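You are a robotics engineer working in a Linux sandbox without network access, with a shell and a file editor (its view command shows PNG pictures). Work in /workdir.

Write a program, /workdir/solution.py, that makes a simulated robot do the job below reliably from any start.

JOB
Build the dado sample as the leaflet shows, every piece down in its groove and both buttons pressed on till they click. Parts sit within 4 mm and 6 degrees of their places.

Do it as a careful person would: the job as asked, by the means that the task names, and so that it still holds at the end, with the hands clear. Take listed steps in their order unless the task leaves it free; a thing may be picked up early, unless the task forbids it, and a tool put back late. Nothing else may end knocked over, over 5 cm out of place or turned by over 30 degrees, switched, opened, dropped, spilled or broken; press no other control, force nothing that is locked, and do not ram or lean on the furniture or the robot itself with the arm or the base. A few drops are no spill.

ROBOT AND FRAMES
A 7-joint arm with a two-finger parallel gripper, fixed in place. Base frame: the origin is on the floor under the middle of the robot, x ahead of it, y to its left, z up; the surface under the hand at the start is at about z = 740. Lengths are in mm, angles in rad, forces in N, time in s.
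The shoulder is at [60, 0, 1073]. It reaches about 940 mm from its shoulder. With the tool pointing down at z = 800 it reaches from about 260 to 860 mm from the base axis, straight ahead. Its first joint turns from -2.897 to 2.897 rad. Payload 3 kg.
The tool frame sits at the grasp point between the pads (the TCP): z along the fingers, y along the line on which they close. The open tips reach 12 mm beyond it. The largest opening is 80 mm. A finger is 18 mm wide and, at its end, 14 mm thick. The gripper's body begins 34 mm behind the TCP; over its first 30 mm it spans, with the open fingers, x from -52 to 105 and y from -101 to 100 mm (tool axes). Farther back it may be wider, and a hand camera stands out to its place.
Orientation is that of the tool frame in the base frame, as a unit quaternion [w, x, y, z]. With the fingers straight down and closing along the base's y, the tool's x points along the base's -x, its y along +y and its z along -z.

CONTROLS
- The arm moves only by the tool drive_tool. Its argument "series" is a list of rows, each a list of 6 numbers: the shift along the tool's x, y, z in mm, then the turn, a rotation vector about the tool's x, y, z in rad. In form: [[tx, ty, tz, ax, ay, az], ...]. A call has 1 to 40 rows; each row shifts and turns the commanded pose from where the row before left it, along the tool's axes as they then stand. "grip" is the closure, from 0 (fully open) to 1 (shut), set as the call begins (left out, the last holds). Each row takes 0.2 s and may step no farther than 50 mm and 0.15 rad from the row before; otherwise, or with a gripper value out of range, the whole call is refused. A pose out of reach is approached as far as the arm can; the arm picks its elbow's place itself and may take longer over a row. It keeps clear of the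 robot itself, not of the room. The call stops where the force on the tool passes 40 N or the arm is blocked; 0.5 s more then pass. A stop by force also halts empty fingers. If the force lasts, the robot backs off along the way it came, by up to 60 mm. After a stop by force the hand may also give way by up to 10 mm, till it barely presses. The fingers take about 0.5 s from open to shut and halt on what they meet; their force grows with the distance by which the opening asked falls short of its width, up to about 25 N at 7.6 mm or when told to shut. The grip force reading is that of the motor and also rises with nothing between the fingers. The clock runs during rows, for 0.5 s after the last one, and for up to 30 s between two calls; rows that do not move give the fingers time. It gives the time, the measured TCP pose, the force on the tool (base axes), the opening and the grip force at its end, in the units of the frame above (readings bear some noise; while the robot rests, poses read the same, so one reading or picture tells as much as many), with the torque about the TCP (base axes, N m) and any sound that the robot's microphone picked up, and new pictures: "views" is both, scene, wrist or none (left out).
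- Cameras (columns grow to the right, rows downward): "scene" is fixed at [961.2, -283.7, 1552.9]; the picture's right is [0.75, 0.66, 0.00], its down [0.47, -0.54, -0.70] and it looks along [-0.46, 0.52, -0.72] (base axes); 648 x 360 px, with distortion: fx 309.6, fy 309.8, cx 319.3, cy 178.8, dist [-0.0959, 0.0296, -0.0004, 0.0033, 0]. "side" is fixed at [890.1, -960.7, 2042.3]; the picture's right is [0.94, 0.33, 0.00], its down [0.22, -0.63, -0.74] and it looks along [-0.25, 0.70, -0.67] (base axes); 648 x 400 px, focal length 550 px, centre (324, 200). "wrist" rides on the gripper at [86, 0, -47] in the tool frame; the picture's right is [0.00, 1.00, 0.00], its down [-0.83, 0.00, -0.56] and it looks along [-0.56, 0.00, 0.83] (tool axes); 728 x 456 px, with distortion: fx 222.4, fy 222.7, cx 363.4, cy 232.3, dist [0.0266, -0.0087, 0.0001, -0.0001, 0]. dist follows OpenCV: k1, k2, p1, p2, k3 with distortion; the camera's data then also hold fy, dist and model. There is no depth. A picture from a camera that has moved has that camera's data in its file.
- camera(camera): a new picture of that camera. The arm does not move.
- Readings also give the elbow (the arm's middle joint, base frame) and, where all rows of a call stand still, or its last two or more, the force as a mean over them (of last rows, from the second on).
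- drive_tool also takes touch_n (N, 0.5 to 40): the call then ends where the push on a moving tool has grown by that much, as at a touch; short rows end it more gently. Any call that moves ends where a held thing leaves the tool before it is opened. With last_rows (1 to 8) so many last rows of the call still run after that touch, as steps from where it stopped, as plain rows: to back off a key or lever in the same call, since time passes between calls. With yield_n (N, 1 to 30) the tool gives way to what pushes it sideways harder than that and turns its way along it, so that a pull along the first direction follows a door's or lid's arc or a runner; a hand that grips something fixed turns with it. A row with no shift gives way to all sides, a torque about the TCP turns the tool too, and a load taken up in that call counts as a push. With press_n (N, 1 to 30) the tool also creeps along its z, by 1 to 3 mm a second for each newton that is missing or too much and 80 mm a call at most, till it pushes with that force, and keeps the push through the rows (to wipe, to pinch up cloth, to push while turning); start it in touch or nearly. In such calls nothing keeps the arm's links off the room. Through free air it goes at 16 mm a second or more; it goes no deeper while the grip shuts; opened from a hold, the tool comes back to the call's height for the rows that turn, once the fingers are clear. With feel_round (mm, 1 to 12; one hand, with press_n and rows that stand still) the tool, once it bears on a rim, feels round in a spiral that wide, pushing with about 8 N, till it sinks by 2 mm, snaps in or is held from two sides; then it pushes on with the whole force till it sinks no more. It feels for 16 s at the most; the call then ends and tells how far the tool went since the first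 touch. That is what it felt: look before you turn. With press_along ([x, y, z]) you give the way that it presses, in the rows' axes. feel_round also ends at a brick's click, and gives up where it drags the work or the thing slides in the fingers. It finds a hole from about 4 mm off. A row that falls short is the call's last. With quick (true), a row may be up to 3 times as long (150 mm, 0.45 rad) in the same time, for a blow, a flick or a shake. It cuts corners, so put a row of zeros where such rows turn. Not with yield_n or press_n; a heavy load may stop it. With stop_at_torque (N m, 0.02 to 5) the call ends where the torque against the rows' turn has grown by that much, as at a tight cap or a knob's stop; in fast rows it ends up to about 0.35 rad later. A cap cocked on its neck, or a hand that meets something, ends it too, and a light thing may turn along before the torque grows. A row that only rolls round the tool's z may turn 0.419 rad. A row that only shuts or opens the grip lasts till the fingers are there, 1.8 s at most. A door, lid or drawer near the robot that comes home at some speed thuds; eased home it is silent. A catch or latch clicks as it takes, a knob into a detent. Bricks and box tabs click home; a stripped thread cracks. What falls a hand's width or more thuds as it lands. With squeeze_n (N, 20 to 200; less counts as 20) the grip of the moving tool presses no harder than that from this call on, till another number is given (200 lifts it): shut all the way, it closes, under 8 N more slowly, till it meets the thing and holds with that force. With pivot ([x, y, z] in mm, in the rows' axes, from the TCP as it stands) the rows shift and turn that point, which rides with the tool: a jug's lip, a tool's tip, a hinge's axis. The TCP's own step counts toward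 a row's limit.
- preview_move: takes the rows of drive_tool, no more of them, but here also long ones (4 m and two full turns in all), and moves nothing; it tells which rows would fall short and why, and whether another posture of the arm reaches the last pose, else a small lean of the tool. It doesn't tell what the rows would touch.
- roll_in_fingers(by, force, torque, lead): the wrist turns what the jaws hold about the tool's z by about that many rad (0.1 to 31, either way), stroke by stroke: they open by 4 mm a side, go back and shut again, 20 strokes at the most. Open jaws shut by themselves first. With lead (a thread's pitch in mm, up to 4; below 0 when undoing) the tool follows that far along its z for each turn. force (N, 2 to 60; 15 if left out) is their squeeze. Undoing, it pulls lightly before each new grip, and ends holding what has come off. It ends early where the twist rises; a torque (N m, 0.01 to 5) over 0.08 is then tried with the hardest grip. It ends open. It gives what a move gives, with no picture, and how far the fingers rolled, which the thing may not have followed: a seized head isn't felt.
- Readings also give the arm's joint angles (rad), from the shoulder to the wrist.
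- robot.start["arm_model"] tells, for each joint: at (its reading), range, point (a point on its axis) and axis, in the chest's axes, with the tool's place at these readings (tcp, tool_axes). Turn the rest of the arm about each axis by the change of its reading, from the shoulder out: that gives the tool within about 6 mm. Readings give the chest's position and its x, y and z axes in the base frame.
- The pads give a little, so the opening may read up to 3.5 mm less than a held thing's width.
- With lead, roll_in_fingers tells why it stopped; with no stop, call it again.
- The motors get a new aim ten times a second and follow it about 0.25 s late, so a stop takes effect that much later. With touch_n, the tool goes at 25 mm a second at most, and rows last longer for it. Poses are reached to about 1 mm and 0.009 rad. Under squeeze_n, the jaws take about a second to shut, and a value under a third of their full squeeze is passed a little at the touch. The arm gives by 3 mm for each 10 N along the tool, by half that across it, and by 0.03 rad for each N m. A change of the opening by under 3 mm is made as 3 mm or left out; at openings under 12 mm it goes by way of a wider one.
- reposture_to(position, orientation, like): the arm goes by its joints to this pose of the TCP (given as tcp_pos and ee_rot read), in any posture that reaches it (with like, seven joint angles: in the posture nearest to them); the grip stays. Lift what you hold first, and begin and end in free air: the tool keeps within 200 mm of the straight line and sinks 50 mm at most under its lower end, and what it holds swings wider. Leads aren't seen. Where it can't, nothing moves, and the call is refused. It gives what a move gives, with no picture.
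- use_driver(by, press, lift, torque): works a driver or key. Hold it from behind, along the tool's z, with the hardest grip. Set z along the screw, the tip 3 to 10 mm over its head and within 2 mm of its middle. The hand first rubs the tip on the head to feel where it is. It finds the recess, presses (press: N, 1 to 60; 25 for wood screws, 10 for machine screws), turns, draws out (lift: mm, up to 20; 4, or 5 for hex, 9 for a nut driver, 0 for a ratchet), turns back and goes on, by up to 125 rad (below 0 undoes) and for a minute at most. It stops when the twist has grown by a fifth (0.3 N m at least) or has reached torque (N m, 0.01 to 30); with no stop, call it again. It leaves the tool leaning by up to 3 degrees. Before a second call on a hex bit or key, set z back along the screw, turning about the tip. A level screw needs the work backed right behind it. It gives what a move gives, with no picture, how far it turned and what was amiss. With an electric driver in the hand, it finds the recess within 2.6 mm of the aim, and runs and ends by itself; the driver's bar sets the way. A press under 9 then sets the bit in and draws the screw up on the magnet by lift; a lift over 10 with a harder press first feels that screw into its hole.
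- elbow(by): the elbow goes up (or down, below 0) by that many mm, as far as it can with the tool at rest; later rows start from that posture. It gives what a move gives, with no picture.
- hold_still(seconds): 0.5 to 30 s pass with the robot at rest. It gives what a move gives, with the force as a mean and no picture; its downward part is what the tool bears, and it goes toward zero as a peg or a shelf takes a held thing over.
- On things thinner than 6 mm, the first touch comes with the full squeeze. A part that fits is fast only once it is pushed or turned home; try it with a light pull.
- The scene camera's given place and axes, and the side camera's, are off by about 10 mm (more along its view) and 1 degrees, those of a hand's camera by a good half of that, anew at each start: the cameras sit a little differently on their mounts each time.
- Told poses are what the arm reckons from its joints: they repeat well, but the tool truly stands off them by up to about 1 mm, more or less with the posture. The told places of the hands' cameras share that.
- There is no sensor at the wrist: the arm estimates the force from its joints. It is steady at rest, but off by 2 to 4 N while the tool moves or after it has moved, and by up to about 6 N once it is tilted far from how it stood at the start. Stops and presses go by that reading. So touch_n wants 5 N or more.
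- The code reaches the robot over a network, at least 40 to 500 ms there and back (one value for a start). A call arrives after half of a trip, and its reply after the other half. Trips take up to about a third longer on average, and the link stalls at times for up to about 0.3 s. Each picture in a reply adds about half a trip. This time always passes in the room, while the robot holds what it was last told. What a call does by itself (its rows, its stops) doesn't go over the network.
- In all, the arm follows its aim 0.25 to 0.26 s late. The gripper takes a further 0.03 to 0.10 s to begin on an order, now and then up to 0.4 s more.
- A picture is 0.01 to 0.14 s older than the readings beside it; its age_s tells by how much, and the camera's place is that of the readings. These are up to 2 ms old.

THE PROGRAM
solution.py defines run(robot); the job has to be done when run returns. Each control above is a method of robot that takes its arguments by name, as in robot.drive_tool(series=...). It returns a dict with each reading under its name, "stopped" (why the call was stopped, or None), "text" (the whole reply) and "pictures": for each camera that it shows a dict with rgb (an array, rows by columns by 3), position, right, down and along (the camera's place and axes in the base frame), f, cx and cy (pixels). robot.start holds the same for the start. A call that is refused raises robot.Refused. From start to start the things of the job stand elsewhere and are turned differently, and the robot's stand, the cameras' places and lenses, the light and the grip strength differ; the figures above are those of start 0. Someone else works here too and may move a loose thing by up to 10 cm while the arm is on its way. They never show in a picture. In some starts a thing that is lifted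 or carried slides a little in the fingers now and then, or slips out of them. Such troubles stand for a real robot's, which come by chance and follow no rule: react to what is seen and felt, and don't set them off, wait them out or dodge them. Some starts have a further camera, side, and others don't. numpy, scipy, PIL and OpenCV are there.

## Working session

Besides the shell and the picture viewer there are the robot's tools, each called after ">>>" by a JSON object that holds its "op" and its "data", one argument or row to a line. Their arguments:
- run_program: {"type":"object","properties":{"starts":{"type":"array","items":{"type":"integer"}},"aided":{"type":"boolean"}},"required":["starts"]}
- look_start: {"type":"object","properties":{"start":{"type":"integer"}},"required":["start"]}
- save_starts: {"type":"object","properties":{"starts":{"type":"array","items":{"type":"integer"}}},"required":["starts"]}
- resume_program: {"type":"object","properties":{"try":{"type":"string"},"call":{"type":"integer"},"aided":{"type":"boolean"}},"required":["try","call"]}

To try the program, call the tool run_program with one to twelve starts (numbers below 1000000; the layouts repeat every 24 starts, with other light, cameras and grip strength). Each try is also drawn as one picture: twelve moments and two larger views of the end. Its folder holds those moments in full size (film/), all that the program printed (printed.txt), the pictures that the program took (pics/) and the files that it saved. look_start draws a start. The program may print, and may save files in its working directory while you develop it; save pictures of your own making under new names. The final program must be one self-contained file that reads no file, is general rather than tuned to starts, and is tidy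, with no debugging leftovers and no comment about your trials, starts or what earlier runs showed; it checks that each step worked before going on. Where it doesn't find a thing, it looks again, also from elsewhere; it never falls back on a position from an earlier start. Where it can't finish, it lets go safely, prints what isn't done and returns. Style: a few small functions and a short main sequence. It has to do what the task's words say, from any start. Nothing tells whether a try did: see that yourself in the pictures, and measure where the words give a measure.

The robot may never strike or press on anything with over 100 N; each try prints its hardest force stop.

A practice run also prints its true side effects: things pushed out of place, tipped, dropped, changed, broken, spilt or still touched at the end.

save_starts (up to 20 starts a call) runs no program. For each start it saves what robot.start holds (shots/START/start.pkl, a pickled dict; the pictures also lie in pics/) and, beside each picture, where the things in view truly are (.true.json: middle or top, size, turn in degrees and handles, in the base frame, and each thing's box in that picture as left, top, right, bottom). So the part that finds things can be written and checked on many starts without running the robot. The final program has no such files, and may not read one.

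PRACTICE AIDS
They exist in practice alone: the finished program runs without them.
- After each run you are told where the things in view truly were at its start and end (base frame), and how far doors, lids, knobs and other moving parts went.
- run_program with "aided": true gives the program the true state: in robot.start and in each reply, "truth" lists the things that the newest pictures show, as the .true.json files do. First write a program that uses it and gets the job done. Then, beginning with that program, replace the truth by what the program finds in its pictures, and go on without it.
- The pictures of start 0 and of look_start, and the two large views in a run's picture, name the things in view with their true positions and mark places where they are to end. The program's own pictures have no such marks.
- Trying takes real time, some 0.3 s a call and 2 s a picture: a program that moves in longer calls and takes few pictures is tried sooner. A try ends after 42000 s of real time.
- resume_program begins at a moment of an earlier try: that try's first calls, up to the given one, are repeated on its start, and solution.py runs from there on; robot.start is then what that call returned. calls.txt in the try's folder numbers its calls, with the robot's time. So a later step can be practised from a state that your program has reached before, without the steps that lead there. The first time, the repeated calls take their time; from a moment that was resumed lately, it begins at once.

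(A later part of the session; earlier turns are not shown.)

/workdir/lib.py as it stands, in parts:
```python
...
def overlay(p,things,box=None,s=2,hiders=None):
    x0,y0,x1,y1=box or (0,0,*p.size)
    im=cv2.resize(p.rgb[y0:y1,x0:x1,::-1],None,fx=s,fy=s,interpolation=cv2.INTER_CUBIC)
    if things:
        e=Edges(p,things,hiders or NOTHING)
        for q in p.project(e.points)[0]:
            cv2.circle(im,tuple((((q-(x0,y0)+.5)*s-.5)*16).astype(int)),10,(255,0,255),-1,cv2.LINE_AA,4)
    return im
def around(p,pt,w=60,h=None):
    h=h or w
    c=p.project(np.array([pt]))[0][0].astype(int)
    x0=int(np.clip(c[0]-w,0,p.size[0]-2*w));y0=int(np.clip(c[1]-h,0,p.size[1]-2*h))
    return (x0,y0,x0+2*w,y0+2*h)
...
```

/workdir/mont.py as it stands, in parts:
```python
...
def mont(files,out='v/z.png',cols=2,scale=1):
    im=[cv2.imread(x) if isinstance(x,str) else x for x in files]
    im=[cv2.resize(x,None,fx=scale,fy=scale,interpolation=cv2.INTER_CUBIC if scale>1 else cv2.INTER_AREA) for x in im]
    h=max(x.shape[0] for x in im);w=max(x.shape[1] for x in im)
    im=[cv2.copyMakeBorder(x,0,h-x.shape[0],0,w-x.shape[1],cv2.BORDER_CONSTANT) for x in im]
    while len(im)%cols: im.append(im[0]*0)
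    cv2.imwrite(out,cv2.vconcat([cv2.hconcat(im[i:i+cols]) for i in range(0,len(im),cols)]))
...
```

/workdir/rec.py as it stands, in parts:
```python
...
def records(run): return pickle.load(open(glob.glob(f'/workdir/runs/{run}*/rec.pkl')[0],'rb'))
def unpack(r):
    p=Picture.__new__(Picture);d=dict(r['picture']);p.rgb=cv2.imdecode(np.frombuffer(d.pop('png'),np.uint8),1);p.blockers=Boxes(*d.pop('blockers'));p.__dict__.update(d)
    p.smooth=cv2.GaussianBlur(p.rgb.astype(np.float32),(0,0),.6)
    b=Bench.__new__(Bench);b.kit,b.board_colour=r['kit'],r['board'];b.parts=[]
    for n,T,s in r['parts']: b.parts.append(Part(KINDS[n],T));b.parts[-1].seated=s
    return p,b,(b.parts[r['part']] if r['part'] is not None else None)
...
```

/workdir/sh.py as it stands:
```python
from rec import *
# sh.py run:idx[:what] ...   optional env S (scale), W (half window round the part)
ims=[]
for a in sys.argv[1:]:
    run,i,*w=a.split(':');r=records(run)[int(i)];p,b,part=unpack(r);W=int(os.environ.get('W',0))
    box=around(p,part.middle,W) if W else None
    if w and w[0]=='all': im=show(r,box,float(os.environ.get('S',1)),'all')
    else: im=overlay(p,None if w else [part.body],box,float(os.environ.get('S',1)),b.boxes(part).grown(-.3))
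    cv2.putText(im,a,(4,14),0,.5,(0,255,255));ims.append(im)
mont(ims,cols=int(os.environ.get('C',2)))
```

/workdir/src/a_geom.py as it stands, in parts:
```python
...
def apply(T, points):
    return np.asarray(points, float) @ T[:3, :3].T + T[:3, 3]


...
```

```bash
cd /workdir; cat runs/020_start0/log.txt | cut -c1-220
```

```text
  38   52    kit  7 0.36 [-5.0 4.0 8.8|4 -5 -9] [6.2 3.7 -1.4|1 1 25]
  43   52    stock leafl 2.3 @(-278,221,121) tilt 60 yaw 13
  46   52    stock skirt 3.1 @(-0,-92,24) tilt 0 yaw -0
  49   52    stock chair 3.5 @(-0,-243,9) tilt 0 yaw -0
  53   52    stock top r 2.4 @(-0,-184,14) tilt 0 yaw -0
  57   52    stock shoe  2.8 @(-0,-136,10) tilt 0 yaw -0
  71   52    stock post 3.1 @(219,81,78) tilt 0 yaw -13
  84   52    stock post 2.4 @(-338,57,89) tilt 0 yaw 95
  94   52    stock plint 3.0 @(325,50,31) tilt 0 yaw -2
 103   52    stock plint 3.0 @(-338,-186,31) tilt 0 yaw -5
 111   52    stock butto 2.6 @(421,-189,9) tilt 0 yaw 34
 119   52    stock butto 2.6 @(-184,-108,9) tilt 0 yaw 90
 119   52 #6 survey 
 120   52    plan shoe  lean 0/0 gap 1.4/1.5 at [52.  0. 18.] w14 @(-0,-33,35) tilt 0 yaw 0
 136   89 #7 hover shoe  0.58 0.05 [-0.0 -0.1 -0.0|-0 -0 0]
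 153  111 #10 locate shoe  2.2 @(-1,-136,10) tilt 0 yaw -0 moved 0.5
 154  111    plan shoe  lean 0/0 gap 1.6/1.5 at [52.  0. 18.] w14 @(-0,-33,35) tilt 0 yaw 0
 159  118 #11 hover shoe  0.38 0.23 [-0.3 -0.3 0.1|-0 -0 -3]
 161  124    down shoe  [-0.6 0.5 0.9|3 2 1] None 19.0
 163  125    grip shoe  [-0.6 0.4 0.7|3 2 1] 13.3 25.2
 170  131 #12 held shoe  0.35/0.41 [-1.4 -0.1 1.9|0 -2 -2]
 174  134 #13 held shoe  0.54/0.54 [0.0 -0.0 -0.0|0 0 0]
 183  139 #14 held shoe  0.50/0.50 [-0.0 -0.1 -0.2|-0 -1 1]
 183  139    peck shoe  5 (0, 0, 0) [0.1 -0.3 7.0|-3 -4 -3] -> [-0.1 -0.2 5.7|-3 -4 -2] [5.2 6.3] True
 185  140 #15 held shoe  0.51/0.51 [-0.0 -0.0 -0.1|-0 -0 0]
 196  151 #16 held shoe  0.50/0.50 [-0.0 -0.0 -0.3|-0 -1 1]
 196  151    peck shoe  5 (0.0, 0.5, 0) [0.0 0.2 6.8|-2 -4 -2] -> [0.2 0.7 1.3|-3 -4 -2] [0.7 1.9] False
 199  153    floor shoe  [0.2 0.6 1.3|-3 -4 -2] [0.7 1.9] True [-1.0, 0.1, 1.3]
 203  155 #17 after shoe  0.62 [-0.5 -0.3 1.1|-0 -3 -1]
 204  155    plan skirt lean 0/0 gap 6.5/2.0 at [55.  0. 38.] w12 @(0,-16,44) tilt 0 yaw 0
 207  160 #18 hover skirt 0.58 0.34 [-0.1 -0.1 0.0|0 0 -0]
 210  166    down skirt [0.3 -0.3 -1.1|-4 0 2] None 32.0
 212  167    grip skirt [0.1 -0.3 -1.1|-4 0 2] 11.6 24.7
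 221  173 #19 held skirt 0.47/0.47 [-1.0 0.1 0.7|1 -2 1]
 225  176 #20 held skirt 0.48/0.48 [0.0 0.0 0.3|0 -1 -0]
 233  183 #21 held skirt 0.50/0.50 [-0.1 0.0 0.0|0 -1 0]
 233  183    peck skirt 10 (0, 0, 0) [0.1 -0.0 12.0|1 0 -1] -> [0.5 0.5 5.6|0 -1 -2] [5.5 5.8] False
 237  186    floor skirt [0.7 0.6 0.7|-1 -4 -1] [0.2 1.2] True [0.8, 0.0, 1.8]
 240  188 #22 after skirt 0.43 [0.8 -0.2 1.0|-1 -3 -1]
 241  188    plan post lean 0/0 gap 12.0/12.0 at [  0.   0. 147.] w36 @(-156,0,97) tilt 0 yaw 0
 249  201 #23 hover post 0.59 0.31 [0.1 -0.1 0.1|-0 0 -4]
 252  207    down post [0.6 -0.1 0.2|-1 3 -1] None 55.8
 255  209    grip post [0.6 -0.2 0.1|1 3 -1] 36.0 24.7
 278  225 #24 held post 0.62/0.62 [0.5 0.0 0.6|4 -4 0]
 283  228 #25 held post 0.65/0.65 [-0.1 0.0 0.0|0 1 1]
 302  243    peck post 22 (0, 0, 0) [0.3 -0.1 23.7|2 -5 -3] -> [-0.2 0.3 17.4|2 -5 -3] [17.4 17.5] False
 307  245    floor post [0.1 0.8 1.1|2 -5 -3] [1.1 1.2] True [-0.4, -1.0, 1.1]
 311  248 #26 after post 0.61 [-0.1 0.6 0.8|6 3 -3]
 311  248    plan post lean 0/0 gap 12.0/12.0 at [  0.  -0. 147.] w36 @(156,0,97) tilt 0 yaw 0
 318  258 #27 hover post 0.65 0.56 [-0.1 0.0 0.0|0 -0 3]
 321  265    down post [0.4 0.1 1.0|-5 1 -0] None 55.8
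 323  267    grip post [0.4 0.1 0.9|-7 -0 2] 35.7 24.4
 335  275 #28 held post 0.59/0.59 [1.1 0.0 -0.4|-9 -2 1]
 340  278 #29 held post 0.60/0.60 [0.3 -0.0 -0.2|-2 -2 -0]
 345  282    peck post 22 (0, 0, 0) [-0.0 0.3 23.7|-0 2 1] -> [0.5 0.3 17.6|-1 0 1] [17.6 17.6] False
 350  284    floor post [0.8 0.7 1.1|0 -2 1] [1.1 1.1] True [-0.1, -0.3, 0.9]
 353  286 #30 after post 0.63 [-0.3 -0.2 0.4|-6 -3 -1]
 368  306 #33 locate plint 2.8 @(-338,-186,31) tilt 0 yaw -6 moved 0.2
 401  306    plan plint lean 35/35 gap 12.0/12.0 at [ 2.  0. 54.] w16 VIA @(-468,-134,20) tilt 0 yaw -150 BLOCKED by bead
 402  306    plan beadb lean 0/0 gap 12.0/12.0 at [  0.  -0. 115.] w40 @(396,-246,61) tilt 0 yaw 0
 420  342 #34 hover beadb 0.59 0.59 [-0.2 0.9 -0.1|-1 -1 4]
 422  347    down beadb [0.2 -0.6 0.0|-1 4 -5] None 60.9
 424  349    grip beadb [0.1 -0.6 0.0|-2 2 -5] 40.5 24.9
 436  359 #35 held beadb 0.58/0.58 [0.6 0.2 0.3|-4 -6 -0]
 444  367    floor beadb [0.5 -0.1 1.9|-2 5 3] [1.8 2. ] True [-1.1, -0.3, 0.4]
 475  369    plan plint lean -35/-35 gap -22.6/2.1 at [ 0. -9. 54.] w31 @(-156,-27,49) tilt 0 yaw 0 BLOCKED by bead
 476  369    plan beadb lean 0/0 gap 12.0/12.0 at [  0.  -0. 115.] w40 @(-524,-238,50) tilt 0 yaw 90
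 493  404 #36 hover beadb 0.61 0.61 [-0.1 1.1 -0.1|-1 -1 -2]
 497  412    down beadb [-0.0 -0.1 -0.1|3 -3 -3] None 60.5
 499  414    grip beadb [-0.0 -0.6 -0.2|1 -4 -0] 40.5 25.8
 510  422 #37 held beadb 0.51/0.51 [0.2 0.2 0.7|-3 -9 -0]
 513  426    floor beadb [0.9 0.4 -0.2|-0 -4 -2] [-0.3 -0.2] True [-0.8, 0.0, 0.8]
 533  428    plan plint lean -35/-35 gap 7.7/2.1 at [ 0. -9. 54.] w31 @(-156,-27,49) tilt 0 yaw 0
 546  454 #38 hover plint 0.45 0.14 [0.2 0.0 0.2|0 -0 -5]
 550  463    down plint [-0.4 -0.3 0.3|-2 1 -2] None 50.7
 553  465    grip plint [-0.3 -0.4 0.2|-2 1 -2] 30.6 24.6
 570  478 #39 held plint 0.32/0.32 [0.2 -0.1 1.2|0 -0 -0]
 574  482 #40 held plint 0.34/0.35 [-2.9 0.1 1.2|-0 -14 0]
 578  486    peck plint 12 (0, 0, 0) [-0.3 -0.0 13.9|-2 -1 2] -> [-0.4 -0.2 12.9|-2 -1 2] [12.9 13. ] True
 580  487 #41 held plint 0.38/0.38 [-1.3 0.6 0.6|-2 -10 1]
 604  501    peck plint 12 (0.0, 0.5, 0) [0.3 -0.1 13.6|4 -4 0] -> [0.4 -0.2 12.6|4 -4 0] [12.5 12.7] True
 607  502 #42 held plint 0.40/0.40 [-0.6 0.2 0.3|-0 -4 0]
 618  512    peck plint 12 (0.0, -0.5, 0) [-0.2 -0.6 13.8|-0 -4 -1] -> [0.0 -0.7 12.3|-0 -4 -1] [12.3 12.4] True
 620  513 #43 held plint 0.43/0.43 [-0.7 0.4 0.3|-0 -6 0]
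 644  527    peck plint 12 (0.7, 0.0, 0) [0.5 0.1 14.2|4 4 1] -> [0.3 -0.1 12.4|4 4 1] [12.3 12.5] True
 646  528 #44 held plint 0.34/0.34 [-0.8 -0.0 0.4|-0 -7 0]
 675  542    peck plint 12 (-0.7, 0.0, 0) [-0.8 0.1 13.8|6 -5 3] -> [-0.4 -0.0 12.1|6 -5 3] [12.  12.2] True
 678  542 #45 held plint 0.34/0.34 [0.3 0.4 -0.1|-1 -46 1]
 709  557    peck plint 12 (0.0, 1.0, 0) [-0.2 0.5 14.2|8 0 -0] -> [-0.1 0.7 11.9|8 0 -0] [11.9 12. ] True
 711  558 #46 held plint 0.41/0.42 [-0.9 0.1 0.4|0 -38 -0]
 726  565    peck plint 12 (0.0, -1.0, 0) [-0.1 -0.7 13.6|1 -3 -1] -> [-0.1 -0.4 11.3|3 -4 -1] [11.3 11.4] True
 729  566 #47 held plint 0.42/0.42 [-1.1 0.2 0.5|-0 -8 0]
 761  581    peck plint 12 (1.4, 0.0, 0) [1.3 0.1 14.1|4 -3 -2] -> [1.3 -0.0 11.1|4 -3 -2] [11.  11.1] True
 764  582 #48 held plint 0.43/0.43 [-0.6 0.1 0.3|0 -5 -0]
 794  597    peck plint 12 (-1.4, 0.0, 0) [-1.5 0.4 15.9|-1 -4 -1] -> [-1.5 0.1 10.9|-1 -4 -1] [10.9 11. ] True
 798  598 #49 held plint 0.41/0.41 [0.4 0.0 -0.1|1 -1 -1]
 824  610    peck plint 12 (0.0, 1.6, 0) [-0.1 1.7 13.8|-2 -2 -1] -> [-0.0 1.6 11.1|-2 -2 -1] [11.  11.1] True
 827  611 #50 held plint 0.39/0.39 [-0.2 0.1 0.1|0 -4 -0]
 839  622    peck plint 12 (0.0, -1.6, 0) [-0.1 -1.7 13.8|3 -4 0] -> [-0.2 -1.3 10.9|3 -4 0] [10.8 11. ] True
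 841  623 #51 held plint 0.52/0.52 [1.1 -0.3 -0.4|1 3 -2]
 854  638    peck plint 12 (2.2399999999999998, 0.0, 0) [2.2 0.3 13.8|6 -2 0] -> [2.0 -0.2 9.9|8 -2 -2] [ 9.8 10. ] False
 856  639    floor plint [2.2 -0.6 9.6|9 0 -1] [9.5 9.6] True [-1.9, 0.2, 0.0]
Trying again: the plinth block doesn't go down
 876  658 #52 held plint 0.28/0.28 [-0.0 -0.0 -0.0|0 -3 -0]
 880  661    floor plint [-0.2 -0.5 -0.2|-5 -1 -3] [-0.3 -0.2] True [-1.8, 1.6, 1.2]
 902  690 #55 locate plint 3.1 @(-385,-131,31) tilt 0 yaw -149 moved 6.1
 929  690    plan plint lean -35/-35 gap 12.0/2.1 at [ 0. -9. 54.] w31 @(-156,-27,49) tilt 0 yaw 0
 942  719 #56 hover plint 0.44 0.22 [-0.5 0.3 0.0|-0 0 -30]
 944  724    down plint [0.1 0.4 -0.0|-5 4 1] None 51.0
 946  726    grip plint [-0.0 0.4 -0.2|-5 4 1] 30.6 24.9
 961  741 #57 held plint 0.19/0.35 [0.9 0.2 4.2|-1 -20 0]
 964  744 #58 held plint 0.43/0.43 [0.2 0.0 -0.0|0 1 -0]
 994  758    peck plint 12 (0, 0, 0) [-0.3 0.1 14.7|20 10 0] -> [-0.3 0.9 14.7|23 13 1] [14.3 15.1] True
 997  759 #59 held plint 0.39/0.39 [0.2 0.3 -1.1|-1 4 1]
1003  763    peck plint 12 (0.0, 0.5, 0) [0.0 0.8 14.0|-1 2 2] -> [0.1 0.7 13.7|-1 2 2] [13.7 13.8] True
1005  764 #60 held plint 0.36/0.36 [-0.0 0.1 -0.0|-1 0 0]
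1009  768    peck plint 12 (0.0, -0.5, 0) [-0.2 -0.5 14.4|-2 1 2] -> [-0.1 -0.6 13.7|-2 1 2] [13.6 13.7] True
1011  768 #61 held plint 0.40/0.40 [-0.1 0.0 0.0|-0 -1 0]
1021  779    peck plint 12 (0.7, 0.0, 0) [0.4 0.1 13.7|-2 1 2] -> [0.7 0.0 13.6|-2 1 2] [13.6 13.6] True
1023  780 #62 held plint 0.45/0.45 [0.2 -0.2 -0.1|-0 1 0]
1036  793    peck plint 12 (-0.7, 0.0, 0) [-0.7 0.0 13.9|-1 1 1] -> [-0.7 0.0 13.6|-1 1 1] [13.6 13.6] True
1038  794 #63 held plint 0.35/0.35 [0.0 -0.0 0.0|-1 0 0]
1042  798    peck plint 12 (0.0, 1.0, 0) [0.0 0.9 14.2|-0 -0 2] -> [0.0 0.9 13.8|-0 -0 2] [13.8 13.8] True
1045  799 #64 held plint 0.38/0.38 [0.0 0.0 0.0|-0 -1 0]
1058  808    peck plint 12 (0.0, -1.0, 0) [0.1 -0.9 14.1|-0 0 -0] -> [0.1 -1.2 13.8|-1 -1 1] [13.7 13.8] True
1061  809 #65 held plint 0.43/0.43 [-0.1 -0.1 0.0|-0 -1 0]
1065  812    peck plint 12 (1.4, 0.0, 0) [1.2 -0.1 14.1|-2 -1 2] -> [1.2 -0.1 14.1|-2 -1 2] [14.1 14.1] True
1068  813 #66 held plint 0.45/0.45 [0.1 -0.1 -0.1|-1 0 0]
1072  816    peck plint 12 (-1.4, 0.0, 0) [-1.6 0.1 13.8|-2 -2 1] -> [-1.5 -0.1 13.8|-2 -2 1] [13.8 13.8] True
1075  817 #67 held plint 0.43/0.43 [-0.3 0.1 0.1|-1 -2 1]
1093  832    peck plint 12 (0.0, 1.6, 0) [0.0 1.3 14.0|-4 -3 1] -> [0.1 1.2 14.0|-4 -3 1] [13.9 14. ] True
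1095  832 #68 held plint 0.42/0.42 [-0.3 0.1 0.2|-1 -3 0]
1101  837    peck plint 12 (0.0, -1.6, 0) [0.2 -1.5 14.1|-1 -1 -0] -> [0.1 -1.7 13.6|-1 -1 -0] [13.6 13.6] True
1103  838 #69 held plint 0.46/0.46 [0.1 -0.1 -0.1|-0 0 0]
1113  847    peck plint 12 (2.2399999999999998, 0.0, 0) [2.1 -0.1 13.9|-1 -1 -0] -> [2.0 -0.0 13.6|-1 -1 -0] [13.5 13.6] True
1115  848 #70 held plint 0.37/0.37 [-0.5 0.1 0.2|-1 -4 1]
1120  852    peck plint 12 (-2.2399999999999998, 0.0, 0) [-2.2 -0.0 13.8|-5 -3 0] -> [-2.2 -0.2 13.5|-5 -3 0] [13.4 13.6] True
Trying again: the plinth block doesn't go in
1138  866 #71 held plint 0.43/0.43 [1.0 -0.2 -0.5|1 6 -0]
1141  869    floor plint [-0.2 0.5 1.9|3 1 3] [1.9 1.9] True [-1.4, 1.2, -0.7]
1161  896 #74 locate plint 3.3 @(-404,-151,31) tilt 180 yaw -180 moved 2.2
Trying again: there is no way to take the plinth block
1257  948 #77 locate plint 3.1 @(-404,-151,31) tilt 0 yaw 180 moved 0.4
1275  948    plan plint lean -35/-35 gap 11.4/2.1 at [ 0. -9. 54.] w31 @(-156,-27,49) tilt 0 yaw 0
1289  976 #78 hover plint 0.47 0.27 [-0.2 -0.1 0.0|-0 0 -14]
1291  981    down plint [0.2 0.8 0.6|3 0 1] None 50.7
1293  983    grip plint [0.2 0.8 0.1|-3 4 6] 30.6 25.2
1307  997 #79 held plint 0.28/0.43 [-0.2 0.2 2.0|-1 11 1]
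1311 1000 #80 held plint 0.52/0.52 [0.1 -0.0 -0.1|-0 2 0]
1317 1005    peck plint 12 (0, 0, 0) [-0.1 -0.2 13.8|-0 -4 0] -> [0.0 -0.2 13.5|-0 -4 0] [13.4 13.5] True
1319 1006 #81 held plint 0.44/0.44 [-0.3 0.1 0.2|-1 -2 0]
1326 1012    peck plint 12 (0.0, 0.5, 0) [0.0 0.2 14.1|-2 -3 1] -> [0.2 0.0 13.6|-4 -2 1] [13.6 13.7] True
1328 1013 #82 held plint 0.46/0.46 [-0.3 0.0 0.2|-0 -2 0]
1332 1017    peck plint 12 (0.0, -0.5, 0) [0.1 -0.6 14.5|3 -4 2] -> [0.1 -0.6 13.8|3 -4 2] [13.7 13.9] True
1334 1018 #83 held plint 0.46/0.46 [-0.0 -0.0 0.0|-0 -0 0]
1342 1026    peck plint 12 (0.7, 0.0, 0) [0.5 -0.1 14.0|5 -5 1] -> [0.5 -0.2 13.5|4 -4 2] [13.4 13.6] True
1344 1027 #84 held plint 0.46/0.46 [0.0 -0.0 0.0|-0 -0 0]
1357 1041    peck plint 12 (-0.7, 0.0, 0) [-1.1 -0.3 13.9|3 -4 2] -> [-0.9 -0.2 13.6|3 -4 2] [13.6 13.7] True
1359 1042 #85 held plint 0.35/0.38 [-1.4 0.4 0.8|-2 -23 1]
1371 1056    peck plint 12 (0.0, 1.0, 0) [0.1 0.9 13.9|-1 -3 0] -> [-0.0 1.9 12.7|5 -0 -1] [12.7 12.8] True
1374 1057 #86 held plint 0.46/0.46 [0.6 -0.0 -0.2|0 5 -0]
1388 1071    peck plint 12 (0.0, -1.0, 0) [0.6 -1.1 14.5|-3 0 1] -> [0.9 -0.7 13.3|-3 0 1] [13.3 13.4] True
1390 1072 #87 held plint 0.46/0.46 [-0.9 0.1 0.4|-1 -7 1]
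1393 1075    peck plint 12 (1.4, 0.0, 0) [1.4 -0.2 14.6|3 -2 -0] -> [1.3 -0.0 13.2|3 -2 -0] [13.1 13.2] True
1396 1076 #88 held plint 0.46/0.46 [0.4 -0.1 -0.2|0 3 -0]
1404 1084    peck plint 12 (-1.4, 0.0, 0) [-1.5 -0.1 13.7|5 -1 -1] -> [-1.6 -0.1 13.2|5 -1 -1] [13.2 13.3] True
1406 1085 #89 held plint 0.48/0.48 [0.4 -0.2 -0.2|1 2 -1]
1411 1089    peck plint 12 (0.0, 1.6, 0) [-0.3 1.6 14.1|-0 1 -1] -> [-0.2 1.3 13.3|-0 1 -1] [13.3 13.3] True
1413 1090 #90 held plint 0.49/0.49 [0.2 -0.0 -0.1|-0 1 -0]
1424 1102    peck plint 12 (0.0, -1.6, 0) [-0.1 -1.7 14.6|0 1 -1] -> [-0.2 -1.7 13.3|0 1 -1] [13.3 13.3] True
1426 1103 #91 held plint 0.44/0.44 [-0.2 -0.0 0.1|-0 -3 0]
1429 1106    peck plint 12 (2.2399999999999998, 0.0, 0) [2.3 0.1 14.5|-2 0 -1] -> [2.2 0.1 13.2|-2 0 -1] [13.2 13.2] True
1432 1107 #92 held plint 0.44/0.49 [1.6 -0.3 -0.7|1 3 -1]
1439 1114    peck plint 12 (-2.2399999999999998, 0.0, 0) [-2.3 0.2 13.7|1 1 -1] -> [-2.2 0.0 13.7|1 1 -1] [13.6 13.7] True
Trying again: the plinth block doesn't go in
1453 1128 #93 held plint 0.49/0.49 [0.3 -0.1 -0.1|0 3 -0]
1456 1131    floor plint [-0.5 -0.5 1.9|4 -2 3] [1.8 1.9] True [-0.2, 1.3, 0.2]
1473 1158 #96 locate plint 3.1 @(-404,-150,31) tilt 0 yaw -179 moved 1.8
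1490 1158    plan plint lean -35/-35 gap 10.4/2.1 at [ 0. -9. 54.] w31 @(-156,-27,49) tilt 0 yaw 0
1501 1184 #97 hover plint 0.46 0.24 [-0.2 -0.1 0.0|-0 0 -10]
1504 1189    down plint [0.1 0.0 -0.4|7 0 -3] None 51.0
1505 1190    grip plint [-0.1 -0.0 -0.5|7 0 -3] 30.6 24.7
1520 1204 #98 held plint 0.13/0.32 [0.3 0.2 4.6|-1 -44 0]
1523 1207 #99 held plint 0.35/0.36 [-2.2 0.0 -1.5|0 15 -0]
1533 1216    peck plint 12 (0, 0, 0) [0.1 0.2 13.6|-1 -0 -1] -> [0.0 1.3 12.2|7 4 -3] [12.1 12.3] True
1535 1217 #100 held plint 0.47/0.47 [0.4 -0.0 -0.1|1 3 -0]
1548 1232    peck plint 12 (0.0, 0.5, 0) [0.3 0.2 13.9|1 4 -3] -> [0.2 -0.0 13.6|1 4 -3] [13.6 13.7] True
1550 1233 #101 held plint 0.48/0.48 [0.7 -0.1 -0.2|1 4 -0]
1560 1243    peck plint 12 (0.0, -0.5, 0) [0.1 -0.3 13.9|3 -4 -2] -> [-0.1 -0.3 13.4|3 -4 -2] [13.3 13.5] True
1562 1244 #102 held plint 0.37/0.37 [-0.5 0.2 0.2|-0 -3 0]
1572 1255    peck plint 12 (0.7, 0.0, 0) [1.0 0.0 14.1|0 -4 -2] -> [1.0 -0.1 13.4|0 -4 -2] [13.3 13.5] True
1574 1256 #103 held plint 0.44/0.44 [0.7 -0.1 -0.2|1 5 -1]
1586 1266    peck plint 12 (-0.7, 0.0, 0) [-0.9 -0.0 13.9|-3 -2 -2] -> [-1.0 0.1 13.7|-3 -2 -2] [13.6 13.7] True
1588 1267 #104 held plint 0.48/0.48 [0.2 -0.1 -0.1|0 2 -0]
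1594 1274    peck plint 12 (0.0, 1.0, 0) [0.1 1.0 14.3|-1 -2 -2] -> [-0.0 1.0 13.5|-1 -2 -2] [13.4 13.5] True
1597 1275 #105 held plint 0.46/0.46 [-0.1 0.1 0.1|-0 -1 0]
1600 1278    peck plint 12 (0.0, -1.0, 0) [0.2 -1.0 14.5|-2 -2 -2] -> [-0.1 -0.9 13.8|-2 -2 -2] [13.7 13.8] True
1602 1279 #106 held plint 0.45/0.45 [0.0 -0.0 0.0|0 0 -0]
1605 1282    peck plint 12 (1.4, 0.0, 0) [1.4 0.0 14.2|-1 -1 -2] -> [1.2 0.1 13.1|-1 -1 -2] [13.1 13.2] True
1607 1283 #107 held plint 0.45/0.47 [0.6 -0.2 -0.3|1 13 -0]
1618 1294    peck plint 12 (-1.4, 0.0, 0) [-1.6 0.1 13.7|4 1 -2] -> [-1.7 0.0 13.7|4 1 -2] [13.7 13.8] True
1620 1294 #108 held plint 0.46/0.46 [-0.2 0.1 0.1|-0 -2 0]
1624 1299    peck plint 12 (0.0, 1.6, 0) [0.0 1.7 13.8|1 1 -2] -> [0.0 1.5 13.7|1 1 -2] [13.7 13.7] True
1626 1300 #109 held plint 0.45/0.45 [-0.1 0.1 0.1|0 -1 -0]
1630 1303    peck plint 12 (0.0, -1.6, 0) [-0.1 -1.5 14.0|1 1 -2] -> [0.1 -1.8 13.6|1 1 -2] [13.6 13.6] True
1632 1304 #110 held plint 0.48/0.48 [-0.1 0.0 0.1|0 -1 0]
1640 1312    peck plint 12 (2.2399999999999998, 0.0, 0) [2.1 0.1 13.8|-0 1 -2] -> [2.1 0.1 13.6|-0 1 -2] [13.5 13.6] True
1642 1313 #111 held plint 0.37/0.38 [-1.8 0.3 0.8|-1 -11 1]
1646 1317    peck plint 12 (-2.2399999999999998, 0.0, 0) [-2.5 0.1 13.8|-3 -1 -3] -> [-2.3 0.3 13.1|-2 0 -2] [13.1 13.2] True
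Trying again: the plinth block doesn't go in
1664 1333 #112 held plint 0.48/0.49 [2.0 -0.4 -0.9|2 24 -1]
1668 1338    floor plint [-0.7 0.3 2.0|0 3 4] [1.9 2. ] True [-0.7, 0.1, 0.0]
RESULT failed at 4 plinth block
```

```bash
cd /workdir; grep -h -E "floor|Trying|RESULT" runs/020_start{2,3,4}/log.txt | cut -c1-200; ls runs/020_start0 runs/020_start0/film; cat runs/020_start0/printed.txt | tail -5
```

```text
 359  212    floor shoe  [-1.2 1.2 -0.5|4 0 1] [-0.6 -0.4] True [1.2, -0.2, 3.4]
 412  253    floor skirt [-0.2 1.1 0.1|3 1 -2] [-0.1  0.2] True [1.5, 0.3, 3.7]
 472  301    floor post [-0.6 1.4 1.5|2 6 -5] [1.4 1.5] True [1.6, 1.3, 2.2]
 521  338    floor post [0.3 0.1 0.6|-1 -4 -5] [0.6 0.6] True [0.2, 0.9, 1.8]
 613  419    floor beadb [-0.6 -0.0 0.4|4 3 -1] [0.4 0.5] True [0.1, 1.4, 3.3]
 686  480    floor plint [-0.7 -0.1 -0.7|-0 -0 3] [-0.7 -0.7] True [0.9, 0.0, 0.7]
 758  552    floor plint [0.1 1.0 3.0|-3 3 0] [3.  3.1] True [2.0, 1.7, 2.2]
Trying again: the plinth block doesn't go down
 778  572    floor plint [-0.0 -0.1 1.0|-3 3 5] [0.9 1. ] True [1.1, -1.1, 1.5]
 860  660    floor plint [0.1 1.1 3.4|1 -0 -4] [3.4 3.4] True [2.2, 0.9, -1.8]
Trying again: the plinth block doesn't go down
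 877  676    floor plint [1.0 -0.6 0.8|2 -6 0] [0.7 0.9] True [1.6, 0.0, 0.3]
Trying again: the plinth block doesn't go in
1091  876    floor plint [0.8 -0.4 1.0|-3 -4 -5] [1.  1.1] True [2.2, 0.2, 0.4]
1176  967    floor plint [-0.5 0.4 3.2|-6 -1 -0] [3.2 3.3] True [0.7, 1.2, 1.7]
Trying again: the plinth block doesn't go down
1193  984    floor plint [0.1 -0.1 1.0|4 1 2] [1.  1.1] True [1.5, 0.2, 2.7]
1283 1066    floor plint [-0.0 0.3 3.2|-3 -2 -1] [3.2 3.3] True [1.1, 0.9, 1.5]
Trying again: the plinth block doesn't go down
1305 1086    floor plint [0.2 -0.0 0.8|4 2 2] [0.8 0.9] True [1.6, -0.2, 1.7]
RESULT failed at 4 plinth block
 431  272    floor shoe  [-0.6 0.5 1.0|4 -6 0] [0.2 1.8] True [-0.7, -0.3, 1.3]
 477  311    floor skirt [0.1 0.6 0.4|2 1 2] [0.3 0.5] True [-1.0, -0.5, -0.1]
 554  374    floor post [-0.2 0.5 1.6|1 -3 3] [1.6 1.7] True [0.0, -1.8, 0.3]
 623  437    floor post [0.1 1.0 0.8|2 -1 -6] [0.7 0.8] True [-0.8, -0.3, -0.4]
 728  540    floor beadb [-0.2 -0.6 -0.3|-2 -2 -3] [-0.3 -0.2] True [-1.4, -0.7, 0.7]
 804  602    floor beadb [-0.1 0.4 0.4|1 3 -5] [0.4 0.5] True [0.0, -1.3, 0.0]
 863  654    floor plint [-0.3 0.1 0.9|5 -1 -1] [-1.  -0.9] True [0.4, -0.4, 0.2]
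 915  708    floor plint [1.3 -0.5 -0.6|-3 -4 2] [1.  1.3] True [-1.1, -1.8, 0.4]
 972  768    floor plint [-0.4 0.0 3.1|3 -1 -1] [3.1 3.1] True [2.7, 0.3, 3.3]
1084  870    floor plint [-0.2 0.1 2.6|2 -2 -4] [2.5 2.6] True [0.3, -0.3, 0.0]
Trying again: the plinth block doesn't go down
1107  890    floor plint [0.7 -0.2 1.5|4 2 0] [1.4 1.6] True [0.0, -2.9, 1.5]
1205  999    floor plint [0.2 0.0 1.5|-1 -4 3] [1.4 1.5] True [0.8, -2.7, 1.3]
1296 1069    floor plint [-0.0 0.8 3.4|-3 3 -3] [3.3 3.4] True [1.1, -0.4, 0.7]
Trying again: the plinth block doesn't go down
1315 1087    floor plint [0.5 0.3 2.4|-1 2 3] [2.3 2.4] True [-0.1, -1.5, 0.0]
1386 1165    floor plint [-2.2 0.3 0.3|-1 -2 1] [2.2 2.3] True [-0.3, -2.4, 1.3]
1496 1294    floor beadb [-0.4 0.2 0.3|-2 3 -1] [0.3 0.4] True [0.3, -2.7, 0.5]
1550 1351    floor plint [0.3 0.6 2.7|-2 -7 -1] [2.6 2.8] True [1.3, -3.0, 2.8]
1627 1426    floor plint [-0.0 0.6 3.5|-1 5 3] [3.4 3.6] True [0.0, -0.9, 0.1]
Trying again: the plinth block doesn't go down
1648 1445    floor plint [0.2 0.7 2.1|4 -1 -2] [2.  2.1] True [-0.7, -2.0, 0.3]
1733 1539    floor plint [-1.9 0.1 -0.2|-3 0 -0] [1.9 1.9] True [-0.3, -1.5, -0.1]
1784 1594    floor plint [-0.7 -0.3 2.0|-1 2 -1] [2.  2.1] True [-0.2, -0.2, -0.2]
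1880 1680    floor plint [0.0 -0.3 5.9|1 -4 1] [5.8 6. ] True [0.6, -0.6, 0.3]
Trying again: the plinth block doesn't go down
1895 1692    floor plint [0.1 -0.3 5.1|-2 4 0] [5.  5.2] True [0.6, -0.4, -0.5]
2009 1791    floor plint [0.5 -0.8 -0.4|2 4 -4] [0.7 1. ] True [-0.1, -1.5, 0.5]
2061 1845    floor plint [-0.4 -1.0 0.1|5 5 1] [1.  1.3] True [1.1, -1.4, 0.6]
2110 1901    floor plint [0.0 0.8 3.9|-3 3 1] [3.8 3.9] True [0.9, -1.5, 0.5]
Trying again: the plinth block doesn't go down
2133 1923    floor plint [-0.1 1.1 2.2|5 -4 -2] [2.1 2.3] True [2.2, -1.5, 3.1]
RESULT failed at 4 plinth block
 275  157    floor shoe  [0.0 0.1 0.6|-2 0 -2] [0.5 0.6] True [0.3, 1.2, 0.4]
Trying again: stopped in row 5: the held thing left the tool; the commanded pose is now the measured one
 508  379    floor skirt [0.4 0.6 0.5|3 -1 1] [0.3 0.6] True [-0.9, 1.2, 1.5]
 564  429    floor post [0.5 0.0 0.8|5 -4 4] [0.7 0.9] True [0.4, 0.9, 1.8]
 599  466    floor post [-0.3 -0.5 0.0|-5 3 -2] [-0.1  0.1] True [-2.9, 3.6, 0.7]
 666  515    floor post [0.1 0.7 9.6|6 1 3] [9.5 9.7] True [-0.6, 0.9, 0.5]
Trying again: the post doesn't go down
 683  531    floor post [0.1 -0.7 8.1|1 -4 1] [8.1 8.2] True [-0.5, 0.8, 1.5]
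Trying again: there is no way for the arm
 725  586    floor post [0.4 0.5 -0.5|5 -6 -2] [-0.6 -0.4] False [0.8, -0.9, 5.9]
Trying again: there is no way for the arm
 760  633    floor post [-0.0 0.1 -0.7|2 4 -2] [-0.7 -0.6] True [0.8, 1.0, 0.8]
Trying again: there is no way for the arm
 804  695    floor post [-0.6 0.1 -0.7|-0 -1 1] [-0.7 -0.6] True [-1.2, 0.9, 1.1]
Trying again: there is no way for the arm
 845  749    floor post [-0.2 -0.4 -0.4|-4 -3 -2] [-0.5 -0.3] True [-0.5, 0.6, 0.2]
RESULT failed at 3 post
runs/020_start0:
calls.txt
film
film.png
log.txt
pics
printed.txt
rec.pkl
solution.py

runs/020_start0/film:
00_0s.png
01_34s.png
02_95s.png
03_147s.png
04_207s.png
05_288s.png
06_447s.png
07_612s.png
08_799s.png
09_984s.png
10_1150s.png
11_1340s.png
Trying again: the plinth block doesn't go in
Trying again: there is no way to take the plinth block
Trying again: the plinth block doesn't go in
Trying again: the plinth block doesn't go in
RESULT failed at 4 plinth block
```

```bash
cd /workdir; export OMP_NUM_THREADS=1; S=2.2 W=130 C=3 python sh.py 020_start0:38 020_start0:39 020_start0:40 020_start0:41 020_start0:44 020_start0:46
```

```text
(no output)
```

View /workdir/v/z.png

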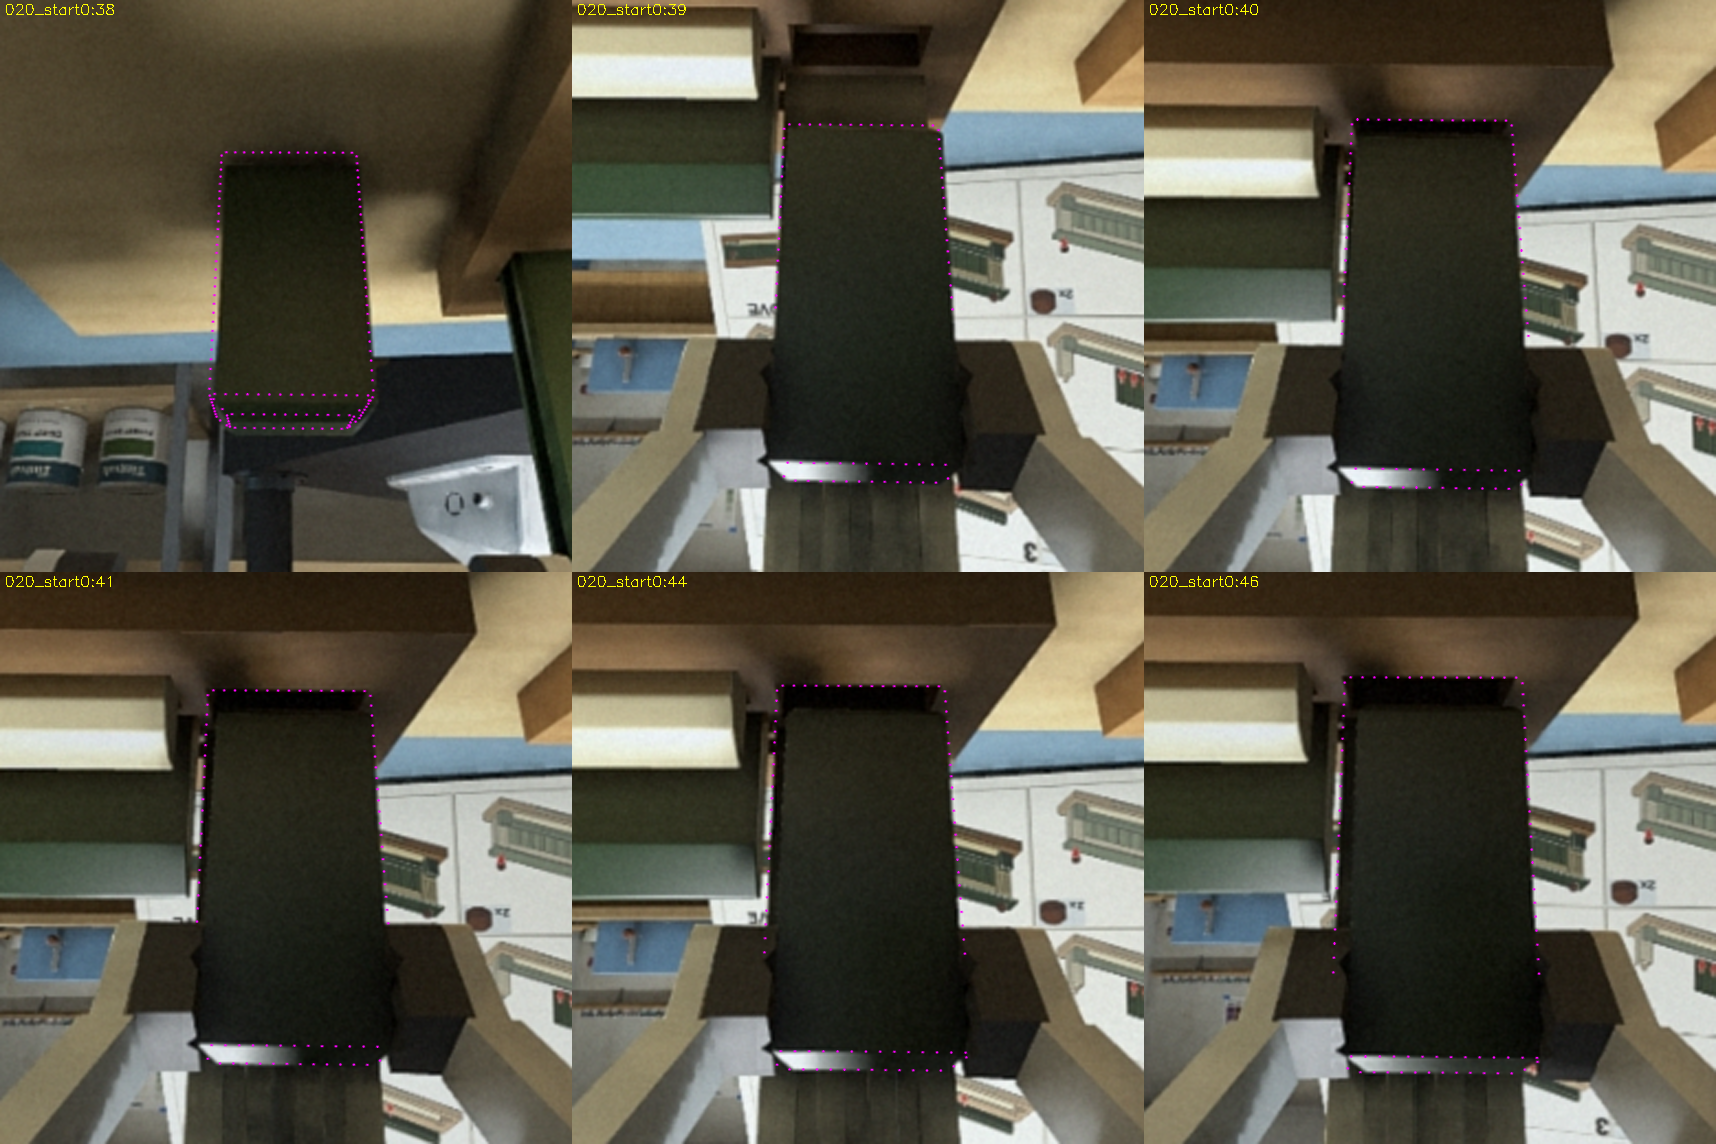

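```bash
cd /workdir; export OMP_NUM_THREADS=1; cat > tx.py <<'E'
from rec import *
ims=[]
for run,i in [('020_start0',38),('020_start0',39),('020_start0',46),('020_start0',57),('020_start0',71),('020_start0',93)]:
    p,b,part=unpack(records(run)[i]);box=around(p,apply(part.pose,(0,0,2)),50,30)
    im=overlay(p,None,box,5.5);im=np.clip(255*(im/255.)**.5,0,255).astype(np.uint8);ims.append(im)
mont(ims,cols=3)
E
python tx.py
```

```text
(no output)
```

View /workdir/v/z.png

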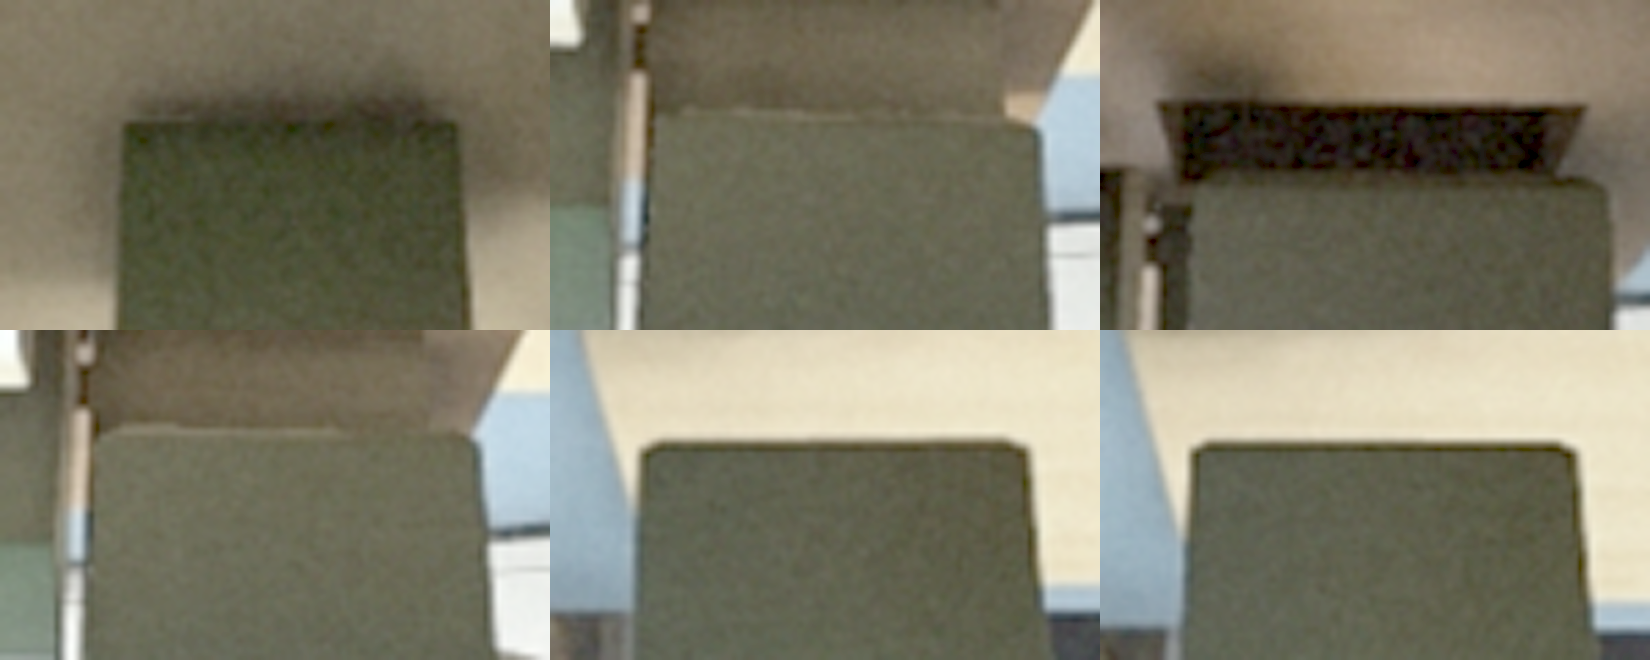

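```bash
cd /workdir; export OMP_NUM_THREADS=1; grep -h -E "held (post|beadb|skirt|shoe)" runs/020_start4/log.txt | cut -c1-80 | head -30; cat > tx.py <<'E'
from rec import *
ims=[]
for run,i,pt in [('020_start0',24,(0,0,10)),('020_start0',28,(0,0,10)),('020_start0',35,(0,0,2)),('020_start0',37,(0,0,2)),('020_start0',19,(130,0,10)),('020_start0',12,(130,0,5))]:
    p,b,part=unpack(records(run)[i]);box=around(p,apply(part.pose,pt),50,35)
    im=overlay(p,None,box,5.5);im=np.clip(255*(im/255.)**.6,0,255).astype(np.uint8);ims.append(im)
mont(ims,cols=3)
E
python tx.py
```

```text
 259  143 #12 held shoe  0.47/0.47 [0.0 -0.1 0.7|1 -2 1]
 262  146 #13 held shoe  0.48/0.48 [-0.0 0.0 0.3|0 1 -0]
 272  155 #14 held shoe  0.50/0.50 [-0.0 -0.0 -0.0|-0 0 -0]
 379  300 #21 held skirt 0.36/0.36 [-0.0 0.1 0.3|-0 -3 -1]
 382  303 #22 held skirt 0.32/0.32 [0.1 0.0 0.1|-0 2 1]
 397  316 #23 held skirt 0.29/0.29 [0.1 0.2 0.4|-0 -10 1]
 400  318 #24 held skirt 0.33/0.33 [0.0 0.1 0.0|0 -2 -1]
 426  332 #25 held skirt 0.34/0.34 [-0.0 -0.0 -0.1|0 5 1]
 429  334 #26 held skirt 0.32/0.32 [-0.0 0.0 -0.0|0 3 -0]
 439  341 #27 held skirt 0.27/0.27 [0.1 0.0 0.4|-0 -10 0]
 443  342 #28 held skirt 0.33/0.33 [-0.0 -0.0 -0.1|0 -1 -1]
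 465  356 #29 held skirt 0.28/0.28 [0.0 0.1 0.4|-0 -9 -0]
 467  357 #30 held skirt 0.35/0.35 [-0.0 -0.0 -0.2|0 -4 1]
 484  367 #31 held skirt 0.31/0.31 [0.0 0.0 0.1|-0 -4 -1]
 487  368 #32 held skirt 0.34/0.34 [-0.1 -0.1 -0.4|0 -3 1]
 503  376 #33 held skirt 0.35/0.35 [-0.0 0.0 -0.0|0 -4 1]
 541  416 #36 held post 0.58/0.58 [-0.7 0.0 0.6|6 -5 -1]
 547  419 #37 held post 0.60/0.60 [-0.2 0.0 0.2|1 1 -0]
 595  461 #40 held post 0.42/0.42 [-0.4 0.0 -0.4|1 -4 0]
 630  498 #42 held post 0.37/0.37 [1.0 0.1 -1.2|-1 5 0]
 639  502 #43 held post 0.39/0.39 [0.4 -0.0 -0.2|-1 -1 0]
 681  528 #44 held post 0.36/0.36 [0.2 0.0 -0.0|-2 -4 0]
 720  579 #49 held post 0.52/0.52 [-0.4 0.1 -1.0|-0 1 1]
 757  630 #54 held post 0.55/0.55 [0.1 0.1 -0.5|7 1 0]
 801  692 #59 held post 0.47/0.47 [0.0 0.1 -0.5|6 -0 1]
 842  746 #64 held post 0.55/0.55 [-0.2 0.1 -0.6|4 0 0]
```

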